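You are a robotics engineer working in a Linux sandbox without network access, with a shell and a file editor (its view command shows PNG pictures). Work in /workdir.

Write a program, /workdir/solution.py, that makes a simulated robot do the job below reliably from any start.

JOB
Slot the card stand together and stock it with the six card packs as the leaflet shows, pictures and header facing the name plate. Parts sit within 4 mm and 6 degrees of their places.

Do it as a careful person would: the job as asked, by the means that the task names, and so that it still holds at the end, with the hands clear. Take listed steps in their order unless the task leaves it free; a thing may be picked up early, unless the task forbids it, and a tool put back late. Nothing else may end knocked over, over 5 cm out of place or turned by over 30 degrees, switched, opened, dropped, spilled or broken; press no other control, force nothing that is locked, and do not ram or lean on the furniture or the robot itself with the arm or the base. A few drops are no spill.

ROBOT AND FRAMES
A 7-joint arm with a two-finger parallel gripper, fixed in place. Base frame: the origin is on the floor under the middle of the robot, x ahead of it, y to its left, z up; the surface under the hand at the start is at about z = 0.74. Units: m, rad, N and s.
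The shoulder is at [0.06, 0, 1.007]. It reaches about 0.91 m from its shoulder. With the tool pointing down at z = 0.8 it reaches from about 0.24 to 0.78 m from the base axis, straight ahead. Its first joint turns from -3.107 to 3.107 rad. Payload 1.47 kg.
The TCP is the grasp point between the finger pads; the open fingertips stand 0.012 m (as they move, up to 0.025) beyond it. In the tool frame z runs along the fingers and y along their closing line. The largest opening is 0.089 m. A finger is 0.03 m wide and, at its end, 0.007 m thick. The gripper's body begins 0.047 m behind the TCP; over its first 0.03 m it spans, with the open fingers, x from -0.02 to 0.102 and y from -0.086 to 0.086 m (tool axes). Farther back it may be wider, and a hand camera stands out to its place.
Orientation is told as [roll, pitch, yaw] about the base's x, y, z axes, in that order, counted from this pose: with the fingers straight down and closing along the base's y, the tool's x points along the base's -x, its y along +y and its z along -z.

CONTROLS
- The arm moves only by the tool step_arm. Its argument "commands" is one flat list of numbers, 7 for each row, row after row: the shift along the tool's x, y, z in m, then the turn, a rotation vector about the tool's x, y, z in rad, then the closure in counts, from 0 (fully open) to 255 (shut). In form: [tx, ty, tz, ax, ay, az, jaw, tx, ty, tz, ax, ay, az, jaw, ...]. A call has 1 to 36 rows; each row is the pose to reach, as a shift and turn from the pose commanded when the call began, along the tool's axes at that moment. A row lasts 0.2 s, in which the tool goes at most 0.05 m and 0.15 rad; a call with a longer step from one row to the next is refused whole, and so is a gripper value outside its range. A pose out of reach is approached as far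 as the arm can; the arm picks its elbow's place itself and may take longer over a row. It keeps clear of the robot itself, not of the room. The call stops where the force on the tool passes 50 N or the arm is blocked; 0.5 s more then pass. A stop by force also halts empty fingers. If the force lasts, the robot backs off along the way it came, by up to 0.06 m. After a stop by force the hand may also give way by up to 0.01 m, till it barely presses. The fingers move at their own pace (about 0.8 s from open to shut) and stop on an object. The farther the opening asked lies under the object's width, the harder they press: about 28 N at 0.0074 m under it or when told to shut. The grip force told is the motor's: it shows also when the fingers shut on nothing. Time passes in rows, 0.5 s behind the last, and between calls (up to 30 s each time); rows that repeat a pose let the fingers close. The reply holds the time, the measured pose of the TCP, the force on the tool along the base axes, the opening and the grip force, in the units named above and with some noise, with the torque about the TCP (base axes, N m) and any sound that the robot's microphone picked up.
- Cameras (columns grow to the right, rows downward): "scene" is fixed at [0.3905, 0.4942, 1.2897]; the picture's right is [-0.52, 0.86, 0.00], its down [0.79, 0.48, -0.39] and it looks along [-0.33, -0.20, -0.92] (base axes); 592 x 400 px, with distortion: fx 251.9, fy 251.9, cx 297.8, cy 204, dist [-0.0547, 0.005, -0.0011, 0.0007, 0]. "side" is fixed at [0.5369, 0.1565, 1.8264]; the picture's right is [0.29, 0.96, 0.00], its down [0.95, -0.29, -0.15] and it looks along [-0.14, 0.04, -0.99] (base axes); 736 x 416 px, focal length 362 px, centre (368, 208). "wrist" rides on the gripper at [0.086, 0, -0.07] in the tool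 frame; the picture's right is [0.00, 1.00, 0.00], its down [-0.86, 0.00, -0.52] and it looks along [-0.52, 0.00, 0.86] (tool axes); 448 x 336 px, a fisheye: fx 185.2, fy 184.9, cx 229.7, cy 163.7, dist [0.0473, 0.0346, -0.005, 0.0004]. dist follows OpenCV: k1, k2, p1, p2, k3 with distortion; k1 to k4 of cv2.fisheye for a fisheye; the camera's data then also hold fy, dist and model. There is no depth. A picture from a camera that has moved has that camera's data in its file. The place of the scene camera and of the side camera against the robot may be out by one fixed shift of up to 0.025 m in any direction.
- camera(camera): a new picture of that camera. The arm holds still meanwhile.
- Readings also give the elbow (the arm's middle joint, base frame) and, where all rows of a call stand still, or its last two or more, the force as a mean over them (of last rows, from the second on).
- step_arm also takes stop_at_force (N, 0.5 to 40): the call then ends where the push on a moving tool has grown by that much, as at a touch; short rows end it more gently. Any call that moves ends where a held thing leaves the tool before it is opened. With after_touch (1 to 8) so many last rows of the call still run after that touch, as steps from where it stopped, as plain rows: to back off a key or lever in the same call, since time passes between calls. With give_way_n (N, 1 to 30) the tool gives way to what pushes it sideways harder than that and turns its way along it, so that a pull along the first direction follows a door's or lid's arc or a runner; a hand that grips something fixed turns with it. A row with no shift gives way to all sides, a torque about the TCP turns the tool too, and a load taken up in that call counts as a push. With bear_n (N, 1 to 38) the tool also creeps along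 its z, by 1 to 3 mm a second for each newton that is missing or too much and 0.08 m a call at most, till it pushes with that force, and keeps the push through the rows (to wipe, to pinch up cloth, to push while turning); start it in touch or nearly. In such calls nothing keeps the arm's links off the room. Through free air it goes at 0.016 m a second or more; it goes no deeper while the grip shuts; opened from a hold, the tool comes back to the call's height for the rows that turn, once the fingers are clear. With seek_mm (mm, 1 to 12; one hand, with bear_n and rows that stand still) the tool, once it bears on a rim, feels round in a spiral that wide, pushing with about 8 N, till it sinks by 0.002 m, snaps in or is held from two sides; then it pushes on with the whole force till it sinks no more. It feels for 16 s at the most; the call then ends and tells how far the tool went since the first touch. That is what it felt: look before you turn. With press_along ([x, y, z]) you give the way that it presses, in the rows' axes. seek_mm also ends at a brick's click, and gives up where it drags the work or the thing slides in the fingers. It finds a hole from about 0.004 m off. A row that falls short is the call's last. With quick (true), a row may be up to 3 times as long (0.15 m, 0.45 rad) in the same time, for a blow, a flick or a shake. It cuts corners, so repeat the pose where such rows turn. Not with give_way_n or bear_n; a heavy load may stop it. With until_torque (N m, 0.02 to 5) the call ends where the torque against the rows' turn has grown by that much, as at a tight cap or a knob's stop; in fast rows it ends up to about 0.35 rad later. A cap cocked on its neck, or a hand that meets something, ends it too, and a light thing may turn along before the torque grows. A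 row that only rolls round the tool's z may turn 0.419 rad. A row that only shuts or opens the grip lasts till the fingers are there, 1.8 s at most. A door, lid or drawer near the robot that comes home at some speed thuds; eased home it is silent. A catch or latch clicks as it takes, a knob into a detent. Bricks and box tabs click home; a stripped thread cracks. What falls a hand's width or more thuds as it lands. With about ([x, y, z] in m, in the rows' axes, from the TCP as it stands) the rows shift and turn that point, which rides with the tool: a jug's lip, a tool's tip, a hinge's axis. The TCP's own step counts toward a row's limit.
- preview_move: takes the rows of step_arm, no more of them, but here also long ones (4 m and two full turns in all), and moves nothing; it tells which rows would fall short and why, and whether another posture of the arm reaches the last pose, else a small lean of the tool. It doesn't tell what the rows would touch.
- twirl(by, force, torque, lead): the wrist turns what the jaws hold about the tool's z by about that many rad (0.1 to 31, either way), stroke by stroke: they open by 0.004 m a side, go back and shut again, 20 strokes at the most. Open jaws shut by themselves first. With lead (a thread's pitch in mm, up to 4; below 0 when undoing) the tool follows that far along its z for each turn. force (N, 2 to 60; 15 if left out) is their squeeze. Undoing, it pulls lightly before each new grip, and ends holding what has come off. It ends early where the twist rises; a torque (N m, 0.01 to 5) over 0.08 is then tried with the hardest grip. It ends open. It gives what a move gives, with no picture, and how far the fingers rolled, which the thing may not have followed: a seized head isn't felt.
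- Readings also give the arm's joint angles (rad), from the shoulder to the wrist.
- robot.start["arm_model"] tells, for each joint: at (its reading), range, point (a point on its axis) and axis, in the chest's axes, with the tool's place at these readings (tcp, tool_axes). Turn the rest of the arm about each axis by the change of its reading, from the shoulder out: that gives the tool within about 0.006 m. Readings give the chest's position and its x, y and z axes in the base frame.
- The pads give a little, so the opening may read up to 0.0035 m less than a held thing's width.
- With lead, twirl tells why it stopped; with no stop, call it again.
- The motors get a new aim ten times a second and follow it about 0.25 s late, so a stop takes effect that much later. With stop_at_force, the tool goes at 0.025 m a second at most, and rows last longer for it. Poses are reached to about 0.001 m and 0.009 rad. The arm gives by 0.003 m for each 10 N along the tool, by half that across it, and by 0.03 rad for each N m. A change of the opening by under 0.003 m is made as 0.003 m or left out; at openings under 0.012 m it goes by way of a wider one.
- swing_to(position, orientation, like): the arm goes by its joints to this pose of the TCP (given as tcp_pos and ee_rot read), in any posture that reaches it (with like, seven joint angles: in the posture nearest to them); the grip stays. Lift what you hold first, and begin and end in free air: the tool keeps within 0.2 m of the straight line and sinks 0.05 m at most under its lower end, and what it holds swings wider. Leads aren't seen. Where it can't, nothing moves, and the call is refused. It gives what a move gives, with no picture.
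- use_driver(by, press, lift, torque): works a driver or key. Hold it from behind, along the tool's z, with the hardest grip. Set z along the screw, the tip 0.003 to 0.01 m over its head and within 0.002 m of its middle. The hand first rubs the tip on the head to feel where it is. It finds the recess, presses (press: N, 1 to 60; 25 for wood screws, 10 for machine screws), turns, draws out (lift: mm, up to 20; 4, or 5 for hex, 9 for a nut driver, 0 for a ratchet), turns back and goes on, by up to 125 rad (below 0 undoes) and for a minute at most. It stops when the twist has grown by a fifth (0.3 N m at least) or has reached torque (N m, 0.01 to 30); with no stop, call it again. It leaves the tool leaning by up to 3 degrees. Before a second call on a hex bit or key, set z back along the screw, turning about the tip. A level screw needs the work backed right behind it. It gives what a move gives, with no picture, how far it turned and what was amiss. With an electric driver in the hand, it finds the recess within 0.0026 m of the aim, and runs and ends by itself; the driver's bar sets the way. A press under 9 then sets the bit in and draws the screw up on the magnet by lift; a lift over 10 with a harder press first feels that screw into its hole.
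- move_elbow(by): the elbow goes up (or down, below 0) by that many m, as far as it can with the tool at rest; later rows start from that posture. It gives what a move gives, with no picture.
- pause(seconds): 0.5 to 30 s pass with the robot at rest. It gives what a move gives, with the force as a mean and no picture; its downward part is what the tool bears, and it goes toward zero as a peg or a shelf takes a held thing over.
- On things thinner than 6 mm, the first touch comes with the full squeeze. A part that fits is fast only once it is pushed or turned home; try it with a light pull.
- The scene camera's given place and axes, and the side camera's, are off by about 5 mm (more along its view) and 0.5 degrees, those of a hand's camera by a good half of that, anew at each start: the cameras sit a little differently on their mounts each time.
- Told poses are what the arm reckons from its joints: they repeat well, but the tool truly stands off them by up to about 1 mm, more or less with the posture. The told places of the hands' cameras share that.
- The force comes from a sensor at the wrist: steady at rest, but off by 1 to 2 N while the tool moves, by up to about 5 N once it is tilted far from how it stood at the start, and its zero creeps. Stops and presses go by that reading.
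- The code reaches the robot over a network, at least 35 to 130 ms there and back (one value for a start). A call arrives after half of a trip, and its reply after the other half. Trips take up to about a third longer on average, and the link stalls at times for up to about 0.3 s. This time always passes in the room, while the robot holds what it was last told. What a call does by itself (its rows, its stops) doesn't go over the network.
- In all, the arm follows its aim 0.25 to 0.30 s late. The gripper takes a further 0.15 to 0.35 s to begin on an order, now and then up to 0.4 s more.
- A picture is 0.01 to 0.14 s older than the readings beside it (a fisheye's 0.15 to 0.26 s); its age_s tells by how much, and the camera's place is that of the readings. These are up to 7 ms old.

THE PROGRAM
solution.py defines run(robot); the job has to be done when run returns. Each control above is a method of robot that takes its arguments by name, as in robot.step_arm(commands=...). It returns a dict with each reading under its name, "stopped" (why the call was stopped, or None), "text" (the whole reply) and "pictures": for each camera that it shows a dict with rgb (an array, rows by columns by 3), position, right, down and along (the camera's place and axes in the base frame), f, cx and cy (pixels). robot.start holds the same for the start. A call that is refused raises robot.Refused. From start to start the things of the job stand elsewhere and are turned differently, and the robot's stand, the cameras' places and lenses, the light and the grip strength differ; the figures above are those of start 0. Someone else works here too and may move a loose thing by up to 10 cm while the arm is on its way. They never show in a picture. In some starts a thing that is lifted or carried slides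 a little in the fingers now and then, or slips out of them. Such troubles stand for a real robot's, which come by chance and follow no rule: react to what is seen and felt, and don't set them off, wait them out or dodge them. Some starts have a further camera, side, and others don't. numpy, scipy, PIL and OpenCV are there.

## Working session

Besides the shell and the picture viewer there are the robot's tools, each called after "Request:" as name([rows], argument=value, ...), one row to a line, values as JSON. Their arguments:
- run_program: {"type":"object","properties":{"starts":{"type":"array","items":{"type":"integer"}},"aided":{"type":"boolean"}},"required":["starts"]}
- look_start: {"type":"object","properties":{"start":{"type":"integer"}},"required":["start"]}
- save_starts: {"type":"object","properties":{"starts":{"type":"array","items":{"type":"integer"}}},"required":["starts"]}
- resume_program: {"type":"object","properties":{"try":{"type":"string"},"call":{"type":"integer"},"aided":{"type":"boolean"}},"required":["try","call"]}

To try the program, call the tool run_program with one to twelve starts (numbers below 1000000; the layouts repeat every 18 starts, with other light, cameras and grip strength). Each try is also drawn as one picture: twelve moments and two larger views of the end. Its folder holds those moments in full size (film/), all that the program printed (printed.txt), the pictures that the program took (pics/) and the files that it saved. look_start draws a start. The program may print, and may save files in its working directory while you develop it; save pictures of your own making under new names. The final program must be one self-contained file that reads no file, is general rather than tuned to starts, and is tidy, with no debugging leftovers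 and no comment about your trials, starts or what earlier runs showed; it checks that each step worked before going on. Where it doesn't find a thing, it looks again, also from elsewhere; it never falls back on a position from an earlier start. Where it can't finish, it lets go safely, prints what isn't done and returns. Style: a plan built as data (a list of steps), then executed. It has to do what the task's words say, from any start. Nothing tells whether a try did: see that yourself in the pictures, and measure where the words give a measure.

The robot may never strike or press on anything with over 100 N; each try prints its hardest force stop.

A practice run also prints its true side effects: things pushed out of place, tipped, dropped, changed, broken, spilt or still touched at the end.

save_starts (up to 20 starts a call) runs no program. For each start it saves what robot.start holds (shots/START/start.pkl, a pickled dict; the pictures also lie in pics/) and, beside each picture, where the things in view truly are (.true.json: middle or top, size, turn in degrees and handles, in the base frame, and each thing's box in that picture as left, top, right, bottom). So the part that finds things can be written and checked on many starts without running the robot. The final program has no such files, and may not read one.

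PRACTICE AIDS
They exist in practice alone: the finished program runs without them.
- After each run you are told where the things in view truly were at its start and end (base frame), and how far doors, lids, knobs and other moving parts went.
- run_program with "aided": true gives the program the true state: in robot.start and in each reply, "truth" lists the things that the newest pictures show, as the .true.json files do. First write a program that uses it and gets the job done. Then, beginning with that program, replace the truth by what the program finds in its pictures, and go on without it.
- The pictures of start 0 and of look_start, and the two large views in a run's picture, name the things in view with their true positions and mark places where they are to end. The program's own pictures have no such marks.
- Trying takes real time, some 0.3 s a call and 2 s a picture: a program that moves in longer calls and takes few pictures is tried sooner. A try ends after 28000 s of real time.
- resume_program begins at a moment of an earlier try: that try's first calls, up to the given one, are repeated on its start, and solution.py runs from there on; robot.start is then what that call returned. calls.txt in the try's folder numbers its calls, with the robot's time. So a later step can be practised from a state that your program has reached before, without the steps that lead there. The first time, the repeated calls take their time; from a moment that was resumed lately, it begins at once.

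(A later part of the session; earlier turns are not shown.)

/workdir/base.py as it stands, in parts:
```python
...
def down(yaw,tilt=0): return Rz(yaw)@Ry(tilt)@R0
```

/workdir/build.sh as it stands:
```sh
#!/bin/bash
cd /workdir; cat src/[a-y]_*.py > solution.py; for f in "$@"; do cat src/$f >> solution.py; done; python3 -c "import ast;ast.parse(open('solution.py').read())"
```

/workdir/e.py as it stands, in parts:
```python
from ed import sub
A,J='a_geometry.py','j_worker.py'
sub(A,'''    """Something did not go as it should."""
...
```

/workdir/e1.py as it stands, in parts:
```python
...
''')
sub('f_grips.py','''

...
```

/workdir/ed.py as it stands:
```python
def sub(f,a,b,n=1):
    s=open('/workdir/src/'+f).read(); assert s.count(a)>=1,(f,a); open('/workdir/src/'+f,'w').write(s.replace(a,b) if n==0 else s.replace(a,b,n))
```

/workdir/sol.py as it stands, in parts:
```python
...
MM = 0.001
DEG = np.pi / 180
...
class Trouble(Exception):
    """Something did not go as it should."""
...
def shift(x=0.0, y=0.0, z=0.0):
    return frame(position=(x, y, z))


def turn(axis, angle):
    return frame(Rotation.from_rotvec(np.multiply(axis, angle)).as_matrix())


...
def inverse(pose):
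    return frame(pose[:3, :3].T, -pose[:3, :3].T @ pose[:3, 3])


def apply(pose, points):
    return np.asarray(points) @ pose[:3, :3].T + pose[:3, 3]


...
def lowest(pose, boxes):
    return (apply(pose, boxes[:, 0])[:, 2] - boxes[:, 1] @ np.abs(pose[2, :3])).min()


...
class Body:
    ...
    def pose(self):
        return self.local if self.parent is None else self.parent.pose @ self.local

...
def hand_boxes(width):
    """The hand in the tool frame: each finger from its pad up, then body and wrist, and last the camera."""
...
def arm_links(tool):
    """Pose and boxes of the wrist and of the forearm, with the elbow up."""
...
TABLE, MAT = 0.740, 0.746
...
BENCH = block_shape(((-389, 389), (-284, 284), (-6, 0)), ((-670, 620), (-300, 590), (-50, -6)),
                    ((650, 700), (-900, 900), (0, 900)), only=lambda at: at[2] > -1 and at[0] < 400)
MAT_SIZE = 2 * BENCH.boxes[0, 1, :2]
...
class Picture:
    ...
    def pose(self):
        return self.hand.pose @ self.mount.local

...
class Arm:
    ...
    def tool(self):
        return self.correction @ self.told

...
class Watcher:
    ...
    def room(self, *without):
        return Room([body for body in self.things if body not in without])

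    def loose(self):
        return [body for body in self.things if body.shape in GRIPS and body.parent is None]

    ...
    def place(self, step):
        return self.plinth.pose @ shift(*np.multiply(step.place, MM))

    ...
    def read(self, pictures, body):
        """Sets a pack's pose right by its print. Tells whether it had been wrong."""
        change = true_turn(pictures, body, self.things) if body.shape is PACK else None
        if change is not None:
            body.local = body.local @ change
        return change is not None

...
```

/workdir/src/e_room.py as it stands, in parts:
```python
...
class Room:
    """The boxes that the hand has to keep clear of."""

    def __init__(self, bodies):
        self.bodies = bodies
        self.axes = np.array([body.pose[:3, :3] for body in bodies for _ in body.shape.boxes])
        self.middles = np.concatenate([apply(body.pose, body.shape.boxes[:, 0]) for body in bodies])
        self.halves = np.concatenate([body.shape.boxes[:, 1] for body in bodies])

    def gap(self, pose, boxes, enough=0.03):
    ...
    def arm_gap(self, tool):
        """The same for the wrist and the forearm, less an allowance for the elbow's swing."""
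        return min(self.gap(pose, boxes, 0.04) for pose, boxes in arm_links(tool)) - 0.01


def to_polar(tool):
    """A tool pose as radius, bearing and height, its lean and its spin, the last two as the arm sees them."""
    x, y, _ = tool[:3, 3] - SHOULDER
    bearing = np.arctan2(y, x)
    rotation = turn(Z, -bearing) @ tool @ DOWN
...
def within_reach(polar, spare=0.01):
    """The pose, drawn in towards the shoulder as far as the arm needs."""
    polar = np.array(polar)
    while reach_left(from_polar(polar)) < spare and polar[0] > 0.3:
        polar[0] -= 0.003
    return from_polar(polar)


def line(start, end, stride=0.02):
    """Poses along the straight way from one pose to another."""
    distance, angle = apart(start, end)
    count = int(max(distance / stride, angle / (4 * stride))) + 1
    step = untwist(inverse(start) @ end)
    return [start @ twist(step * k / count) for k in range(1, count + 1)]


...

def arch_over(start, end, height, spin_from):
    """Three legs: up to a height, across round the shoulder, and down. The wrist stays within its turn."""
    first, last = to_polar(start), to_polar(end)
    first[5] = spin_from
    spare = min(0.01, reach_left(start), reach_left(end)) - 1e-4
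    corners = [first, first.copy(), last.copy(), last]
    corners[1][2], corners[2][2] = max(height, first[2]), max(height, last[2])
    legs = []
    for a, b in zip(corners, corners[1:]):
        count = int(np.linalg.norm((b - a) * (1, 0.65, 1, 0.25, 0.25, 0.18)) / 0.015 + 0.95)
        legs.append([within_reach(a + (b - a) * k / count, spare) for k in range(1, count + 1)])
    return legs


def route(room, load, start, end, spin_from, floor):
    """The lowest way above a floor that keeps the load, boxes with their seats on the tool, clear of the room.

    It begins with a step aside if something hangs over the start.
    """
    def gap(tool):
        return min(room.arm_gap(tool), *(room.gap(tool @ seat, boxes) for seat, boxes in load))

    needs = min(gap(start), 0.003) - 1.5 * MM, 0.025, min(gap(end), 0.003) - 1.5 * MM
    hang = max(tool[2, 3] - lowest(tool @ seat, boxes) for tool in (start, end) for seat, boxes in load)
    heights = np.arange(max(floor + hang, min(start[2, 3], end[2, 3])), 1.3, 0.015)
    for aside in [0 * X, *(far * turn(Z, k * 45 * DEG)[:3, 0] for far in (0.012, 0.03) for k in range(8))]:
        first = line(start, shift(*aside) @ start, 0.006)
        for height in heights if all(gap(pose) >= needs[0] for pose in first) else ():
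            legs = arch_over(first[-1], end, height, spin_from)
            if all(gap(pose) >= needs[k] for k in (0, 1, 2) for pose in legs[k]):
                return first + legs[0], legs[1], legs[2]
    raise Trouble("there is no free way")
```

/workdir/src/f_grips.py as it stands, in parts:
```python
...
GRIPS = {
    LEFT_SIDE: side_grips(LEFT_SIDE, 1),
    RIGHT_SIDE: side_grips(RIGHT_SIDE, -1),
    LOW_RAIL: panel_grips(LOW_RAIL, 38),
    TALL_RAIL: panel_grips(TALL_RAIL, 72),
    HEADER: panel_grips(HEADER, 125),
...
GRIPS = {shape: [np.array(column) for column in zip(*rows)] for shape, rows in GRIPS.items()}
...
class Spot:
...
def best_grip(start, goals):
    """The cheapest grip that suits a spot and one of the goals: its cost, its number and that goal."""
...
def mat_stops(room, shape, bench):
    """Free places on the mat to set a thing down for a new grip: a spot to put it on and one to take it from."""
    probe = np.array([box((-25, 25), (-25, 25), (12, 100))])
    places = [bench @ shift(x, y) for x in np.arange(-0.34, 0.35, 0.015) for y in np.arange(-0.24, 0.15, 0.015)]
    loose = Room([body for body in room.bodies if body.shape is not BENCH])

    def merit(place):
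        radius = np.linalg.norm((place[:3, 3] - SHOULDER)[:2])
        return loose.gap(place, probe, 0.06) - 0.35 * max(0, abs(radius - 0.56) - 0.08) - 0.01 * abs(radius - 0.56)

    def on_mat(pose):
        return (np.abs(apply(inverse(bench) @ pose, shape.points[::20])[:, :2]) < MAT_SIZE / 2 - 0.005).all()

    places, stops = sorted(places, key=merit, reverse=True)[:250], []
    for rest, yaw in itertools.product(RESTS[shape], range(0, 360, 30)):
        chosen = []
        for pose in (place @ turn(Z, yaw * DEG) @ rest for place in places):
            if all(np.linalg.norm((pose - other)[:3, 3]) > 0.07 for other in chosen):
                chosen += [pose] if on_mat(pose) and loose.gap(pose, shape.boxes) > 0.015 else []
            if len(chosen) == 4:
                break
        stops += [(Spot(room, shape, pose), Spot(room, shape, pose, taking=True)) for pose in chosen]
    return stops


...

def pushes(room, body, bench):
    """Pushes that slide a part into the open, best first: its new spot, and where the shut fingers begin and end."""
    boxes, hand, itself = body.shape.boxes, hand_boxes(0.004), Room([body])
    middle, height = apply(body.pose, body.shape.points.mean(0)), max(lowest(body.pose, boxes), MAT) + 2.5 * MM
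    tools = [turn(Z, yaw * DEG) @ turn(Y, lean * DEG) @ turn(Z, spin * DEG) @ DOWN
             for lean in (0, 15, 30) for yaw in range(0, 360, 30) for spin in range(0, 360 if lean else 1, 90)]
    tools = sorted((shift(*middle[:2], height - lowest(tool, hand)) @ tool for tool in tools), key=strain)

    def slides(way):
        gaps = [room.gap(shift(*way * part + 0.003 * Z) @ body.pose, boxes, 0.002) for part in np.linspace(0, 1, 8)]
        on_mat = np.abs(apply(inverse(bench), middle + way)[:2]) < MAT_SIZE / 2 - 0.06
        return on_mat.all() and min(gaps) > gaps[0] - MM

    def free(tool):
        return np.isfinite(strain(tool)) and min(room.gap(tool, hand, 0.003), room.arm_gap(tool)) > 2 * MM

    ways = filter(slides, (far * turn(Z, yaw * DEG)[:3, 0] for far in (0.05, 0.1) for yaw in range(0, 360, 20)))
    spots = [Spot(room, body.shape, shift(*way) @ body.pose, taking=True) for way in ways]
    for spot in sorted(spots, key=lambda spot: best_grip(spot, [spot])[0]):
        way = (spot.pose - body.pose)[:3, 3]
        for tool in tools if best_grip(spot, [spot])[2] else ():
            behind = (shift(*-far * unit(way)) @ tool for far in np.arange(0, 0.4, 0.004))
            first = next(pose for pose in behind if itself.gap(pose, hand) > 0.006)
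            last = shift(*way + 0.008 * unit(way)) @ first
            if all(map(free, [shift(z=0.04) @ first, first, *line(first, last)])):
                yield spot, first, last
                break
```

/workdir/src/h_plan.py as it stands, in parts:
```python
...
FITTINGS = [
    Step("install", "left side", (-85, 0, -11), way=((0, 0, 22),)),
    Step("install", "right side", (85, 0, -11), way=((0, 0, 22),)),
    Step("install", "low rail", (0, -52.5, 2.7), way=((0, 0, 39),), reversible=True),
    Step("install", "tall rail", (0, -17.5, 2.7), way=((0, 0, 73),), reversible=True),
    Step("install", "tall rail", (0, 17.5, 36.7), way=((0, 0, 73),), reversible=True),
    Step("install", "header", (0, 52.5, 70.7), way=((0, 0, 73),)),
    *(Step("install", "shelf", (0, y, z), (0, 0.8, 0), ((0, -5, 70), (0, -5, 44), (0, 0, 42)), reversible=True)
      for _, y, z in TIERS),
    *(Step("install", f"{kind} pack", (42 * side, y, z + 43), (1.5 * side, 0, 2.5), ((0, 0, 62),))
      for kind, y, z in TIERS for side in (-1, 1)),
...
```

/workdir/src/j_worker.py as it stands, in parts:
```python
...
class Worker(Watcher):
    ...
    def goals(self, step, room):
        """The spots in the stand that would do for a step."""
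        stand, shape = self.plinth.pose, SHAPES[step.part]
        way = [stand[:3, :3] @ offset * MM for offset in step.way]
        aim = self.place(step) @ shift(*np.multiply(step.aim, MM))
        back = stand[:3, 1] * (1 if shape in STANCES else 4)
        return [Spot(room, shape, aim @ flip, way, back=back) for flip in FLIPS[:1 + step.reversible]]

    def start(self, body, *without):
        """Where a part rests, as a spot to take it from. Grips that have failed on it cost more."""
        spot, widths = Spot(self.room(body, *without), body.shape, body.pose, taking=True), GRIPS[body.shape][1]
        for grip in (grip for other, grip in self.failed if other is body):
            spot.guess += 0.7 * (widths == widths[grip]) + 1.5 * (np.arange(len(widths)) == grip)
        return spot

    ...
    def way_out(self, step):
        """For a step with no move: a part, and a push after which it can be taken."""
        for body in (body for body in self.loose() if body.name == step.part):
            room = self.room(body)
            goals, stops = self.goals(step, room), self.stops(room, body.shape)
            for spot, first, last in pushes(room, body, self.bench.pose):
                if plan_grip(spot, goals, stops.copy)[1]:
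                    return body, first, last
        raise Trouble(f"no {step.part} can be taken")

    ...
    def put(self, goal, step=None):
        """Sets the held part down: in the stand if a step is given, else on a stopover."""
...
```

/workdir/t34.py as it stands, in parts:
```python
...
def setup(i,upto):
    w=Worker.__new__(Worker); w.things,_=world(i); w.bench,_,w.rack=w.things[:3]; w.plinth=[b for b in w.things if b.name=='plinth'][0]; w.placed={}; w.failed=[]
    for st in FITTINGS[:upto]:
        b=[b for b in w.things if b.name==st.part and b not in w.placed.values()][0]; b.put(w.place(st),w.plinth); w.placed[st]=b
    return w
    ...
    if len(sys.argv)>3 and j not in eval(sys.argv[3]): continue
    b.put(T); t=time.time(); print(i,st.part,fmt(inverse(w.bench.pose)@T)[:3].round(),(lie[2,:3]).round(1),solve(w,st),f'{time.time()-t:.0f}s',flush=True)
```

```bash
cd /workdir; cat > t61.py <<'E'
# carry heights (bottom of the load over the mat, mm) for shelves and packs
from t34 import *
import inspect
H=[]
for i in eval(sys.argv[1]):
    w=setup(i,6); out=[]; t=time.time()
    for st in FITTINGS[6:]:
        opts=[]
        for b in w.things:
            if b.name==st.part and b not in w.placed.values():
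                s=w.start(b); opts.append((*best_grip(s,w.goals(st,s.room)),b))
        c,g,goal,b=min(opts,key=lambda o:o[0])
        if goal:
            G=GRIPS[b.shape][0][g]; s0=shift(z=.018)@b.pose@G; end=shift(*goal.way[0])@goal.tools[g]
            legs=route(w.room(b),[(np.eye(4),hand_boxes(GRIPS[b.shape][1][g])),(inverse(G),b.shape.boxes)],s0,end,to_polar(s0)[5],MAT+.085)
            h=[lowest(p@inverse(G),b.shape.boxes)-MAT for p in legs[1]]; y=min(apply(inverse(w.bench.pose),p[:3,3])[1] for p in legs[1]); out.append(f'{np.mean(h)*1000:3.0f}/{max(h)*1000:3.0f}({y*1000:.0f})'); H.append((np.mean(h),max(h)))
        else: out.append('-')
        b.put(w.place(st),w.plinth); w.placed[st]=b
    print(i,' '.join(out),f'{time.time()-t:.0f}s',flush=True)
print(np.mean(H,0))
E
python t61.py "range(0,18,2)" | tail -10
python - <<'E'
from ed import sub
sub('e_room.py','''def arch_over(start, end, height, spin_from):
    """Three legs: up to a height, across round the shoulder, and down. The wrist stays within its turn."""''','''def arch_over(start, end, height, spin_from, swerve=0.0):
    """Three legs: up to a height, across round the shoulder with a swerve outwards, and down.

    The wrist stays within its turn.
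    """''')
sub('e_room.py','''    for a, b in zip(corners, corners[1:]):
        count = int(np.linalg.norm((b - a) * (1, 0.65, 1, 0.25, 0.25, 0.18)) / 0.015 + 0.95)
        legs.append([within_reach(a + (b - a) * k / count, spare) for k in range(1, count + 1)])
    return legs
''','''    for a, b, bow in zip(corners, corners[1:], np.outer((0, swerve, 0), np.eye(6)[0])):
        count = int(np.linalg.norm((b - a) * (1, 0.65, 1, 0.25, 0.25, 0.18) + 2 * bow) / 0.015 + 0.95)
        parts = np.linspace(0, 1, count + 1)[1:]
        legs.append([within_reach(a + (b - a) * part + bow * np.sin(np.pi * part), spare) for part in parts])
    return legs
''')
s=open('src/e_room.py').read(); s=s[:s.index('def route(')]
s+='''def route(room, load, start, end, spin_from, floor):
    """The lowest way above a floor that keeps the load, boxes with their seats on the tool, clear of the room.

    It begins with a step aside if something hangs over the start. To carry a part lower, it may swerve over the mat.
    """
    def gap(tool):
        return min(room.arm_gap(tool), *(room.gap(tool @ seat, boxes) for seat, boxes in load))

    needs = min(gap(start), 0.003) - 1.5 * MM, 0.025, min(gap(end), 0.003) - 1.5 * MM
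    hang = max(tool[2, 3] - lowest(tool @ seat, boxes) for tool in (start, end) for seat, boxes in load)
    heights = np.arange(max(floor + hang, min(start[2, 3], end[2, 3])), 1.3, 0.015)
    swerves = (0, 0.05, -0.05, 0.1, -0.1) if len(load) > 1 else (0,)
    for aside in [0 * X, *(far * turn(Z, k * 45 * DEG)[:3, 0] for far in (0.012, 0.03) for k in range(8))]:
        first = line(start, shift(*aside) @ start, 0.006)
        for height, swerve in itertools.product(heights, swerves) if min(map(gap, first)) >= needs[0] else ():
            legs = arch_over(first[-1], end, height, spin_from, swerve)
            inland = not swerve or room.over_mat([pose[:3, 3] for pose in legs[1]], 0.06)
            if inland and all(gap(pose) >= needs[k] for k in (1, 0, 2) for pose in legs[k][::-1]):
                return first + legs[0], legs[1], legs[2]
    raise Trouble("there is no free way")
'''
open('src/e_room.py','w').write(s)
sub('e_room.py','''    """The boxes that the hand has to keep clear of."""''','''    """The boxes that the hand has to keep clear of."""''')
sub('e_room.py','''for pose, boxes in arm_links(tool)) - 0.01
''','''for pose, boxes in arm_links(tool)) - 0.01

    def over_mat(self, points, margin):
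        """Whether all these points are over the mat, this far from its edges."""
        bench = next(body for body in self.bodies if body.shape is BENCH)
        return (np.abs(apply(inverse(bench.pose), points)[..., :2]) < MAT_SIZE / 2 - margin).all()
''')
sub('f_grips.py','''    def on_mat(pose):
        return (np.abs(apply(inverse(bench) @ pose, shape.points[::20])[:, :2]) < MAT_SIZE / 2 - 0.005).all()

''','''    def free(pose):
        return room.over_mat(apply(pose, shape.points[::20]), 0.005) and loose.gap(pose, shape.boxes) > 0.015

''')
sub('f_grips.py','''            if all(np.linalg.norm((pose - other)[:3, 3]) > 0.07 for other in chosen):
                chosen += [pose] if on_mat(pose) and loose.gap(pose, shape.boxes) > 0.015 else []
''','''            if all(np.linalg.norm((pose - other)[:3, 3]) > 0.07 for other in chosen) and free(pose):
                chosen.append(pose)
''')
sub('f_grips.py','''        on_mat = np.abs(apply(inverse(bench), middle + way)[:2]) < MAT_SIZE / 2 - 0.06
        return on_mat.all() and min(gaps) > gaps[0] - MM
''','''        return room.over_mat(middle + way, 0.06) and min(gaps) > gaps[0] - MM
''')
sub('f_grips.py','def pushes(room, body, bench):','def pushes(room, body):')
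sub('j_worker.py','pushes(room, body, self.bench.pose)','pushes(room, body)')
sub('h_plan.py','((0, -5, 70), (0, -5, 44), (0, 0, 42))','((0, -28, 76), (0, -5, 44), (0, 0, 42))')
sub('h_plan.py','((0, 0, 62),))','((0, -30, 62), (0, 0, 62)))')
E
python t61.py "range(0,18,2)" | tail -10;  awk 'length>120' src/[a-y]_*.py
```

```text
0 242/250(-111) 175/175(-82) - 250/250(-271) - 220/220(-102) 250/250(-151) 235/235(-167) 235/235(-223) 5s
2 250/250(-100) 250/250(-136) 250/250(-159) 250/250(-105) - 205/205(-259) - 235/235(-200) - 4s
4 248/250(-127) 167/175(-121) - 250/250(-173) 250/250(-235) 205/205(-167) 205/205(-177) 175/175(-170) 175/175(-238) 4s
6 242/250(-208) 167/175(-174) 145/145(-150) 250/250(-215) - 205/205(-179) 205/205(-205) 175/175(-145) 175/175(-230) 4s
8 247/250(-171) 170/175(-151) - 250/250(-216) 250/250(-174) 205/205(-197) 205/205(-190) 175/175(-176) - 3s
10 251/265(-145) 250/250(-147) 249/250(-151) 250/250(-109) 250/250(-187) 250/250(-123) 250/250(-265) 250/251(-221) 250/250(-192) 5s
12 247/250(-165) 167/175(-143) 145/145(-128) 250/250(-209) 250/250(-142) 205/205(-187) 202/205(-121) 175/175(-173) 175/175(-244) 4s
14 250/250(-141) 250/250(-171) - 250/250(-135) 250/250(-153) 205/205(-230) 205/205(-264) 175/175(-203) 175/175(-225) 3s
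16 250/250(-101) 250/250(-131) 250/250(-160) 250/250(-204) - 250/250(-120) 205/205(-255) 205/205(-161) - 5s
[0.221 0.222]
0 182/190(-88) 145/145(-59) - 235/235(-271) - 145/145(-98) 235/235(-150) 160/160(-160) 145/145(-218) 5s
2 235/235(-169) 235/235(-158) 250/250(-182) 175/175(-145) - 145/145(-260) - 205/205(-191) - 4s
4 188/190(-123) 137/145(-116) - 175/175(-168) 205/205(-221) 145/145(-161) 175/175(-167) 115/115(-170) 145/145(-238) 4s
6 182/190(-185) 137/145(-151) 115/115(-128) 175/175(-209) - 145/145(-150) 175/175(-176) 115/115(-118) 145/145(-224) 4s
8 187/190(-158) 140/145(-139) - 175/175(-199) 205/205(-174) 145/145(-180) 175/175(-190) 115/115(-159) - 3s
10 237/250(-147) 190/190(-149) 248/250(-153) 250/250(-109) 250/250(-189) 235/235(-116) 250/250(-265) 250/251(-220) 250/250(-195) 6s
12 187/190(-151) 137/145(-129) 115/115(-114) 175/175(-190) 205/205(-123) 145/145(-168) 173/175(-102) 115/115(-173) 145/145(-244) 4s
14 250/250(-164) 250/250(-193) - 175/175(-205) 205/205(-148) 145/145(-232) 175/175(-265) 175/175(-232) 145/145(-226) 4s
16 250/250(-124) 235/235(-154) 250/250(-183) 175/175(-208) - 145/145(-198) 175/175(-256) 115/115(-203) - 5s
[0.182 0.183]
```

```bash
cd /workdir && wc -l src/*.py && ./build.sh z_dev.py && wc -l solution.py && python -c "import ast;ast.parse(open('solution.py').read())"
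```

```text
   173 src/a_geometry.py
   146 src/b_parts.py
   218 src/c_camera.py
   404 src/d_finder.py
   136 src/e_room.py
   233 src/f_grips.py
   108 src/g_arm.py
    21 src/h_plan.py
   246 src/i_eyes.py
   321 src/j_worker.py
    43 src/z_collect.py
    83 src/z_dev.py
    24 src/z_drop.py
    24 src/z_drop2.py
    23 src/z_drop3.py
    15 src/z_resume.py
    11 src/z_x.py
  2229 total
2089 solution.py
```

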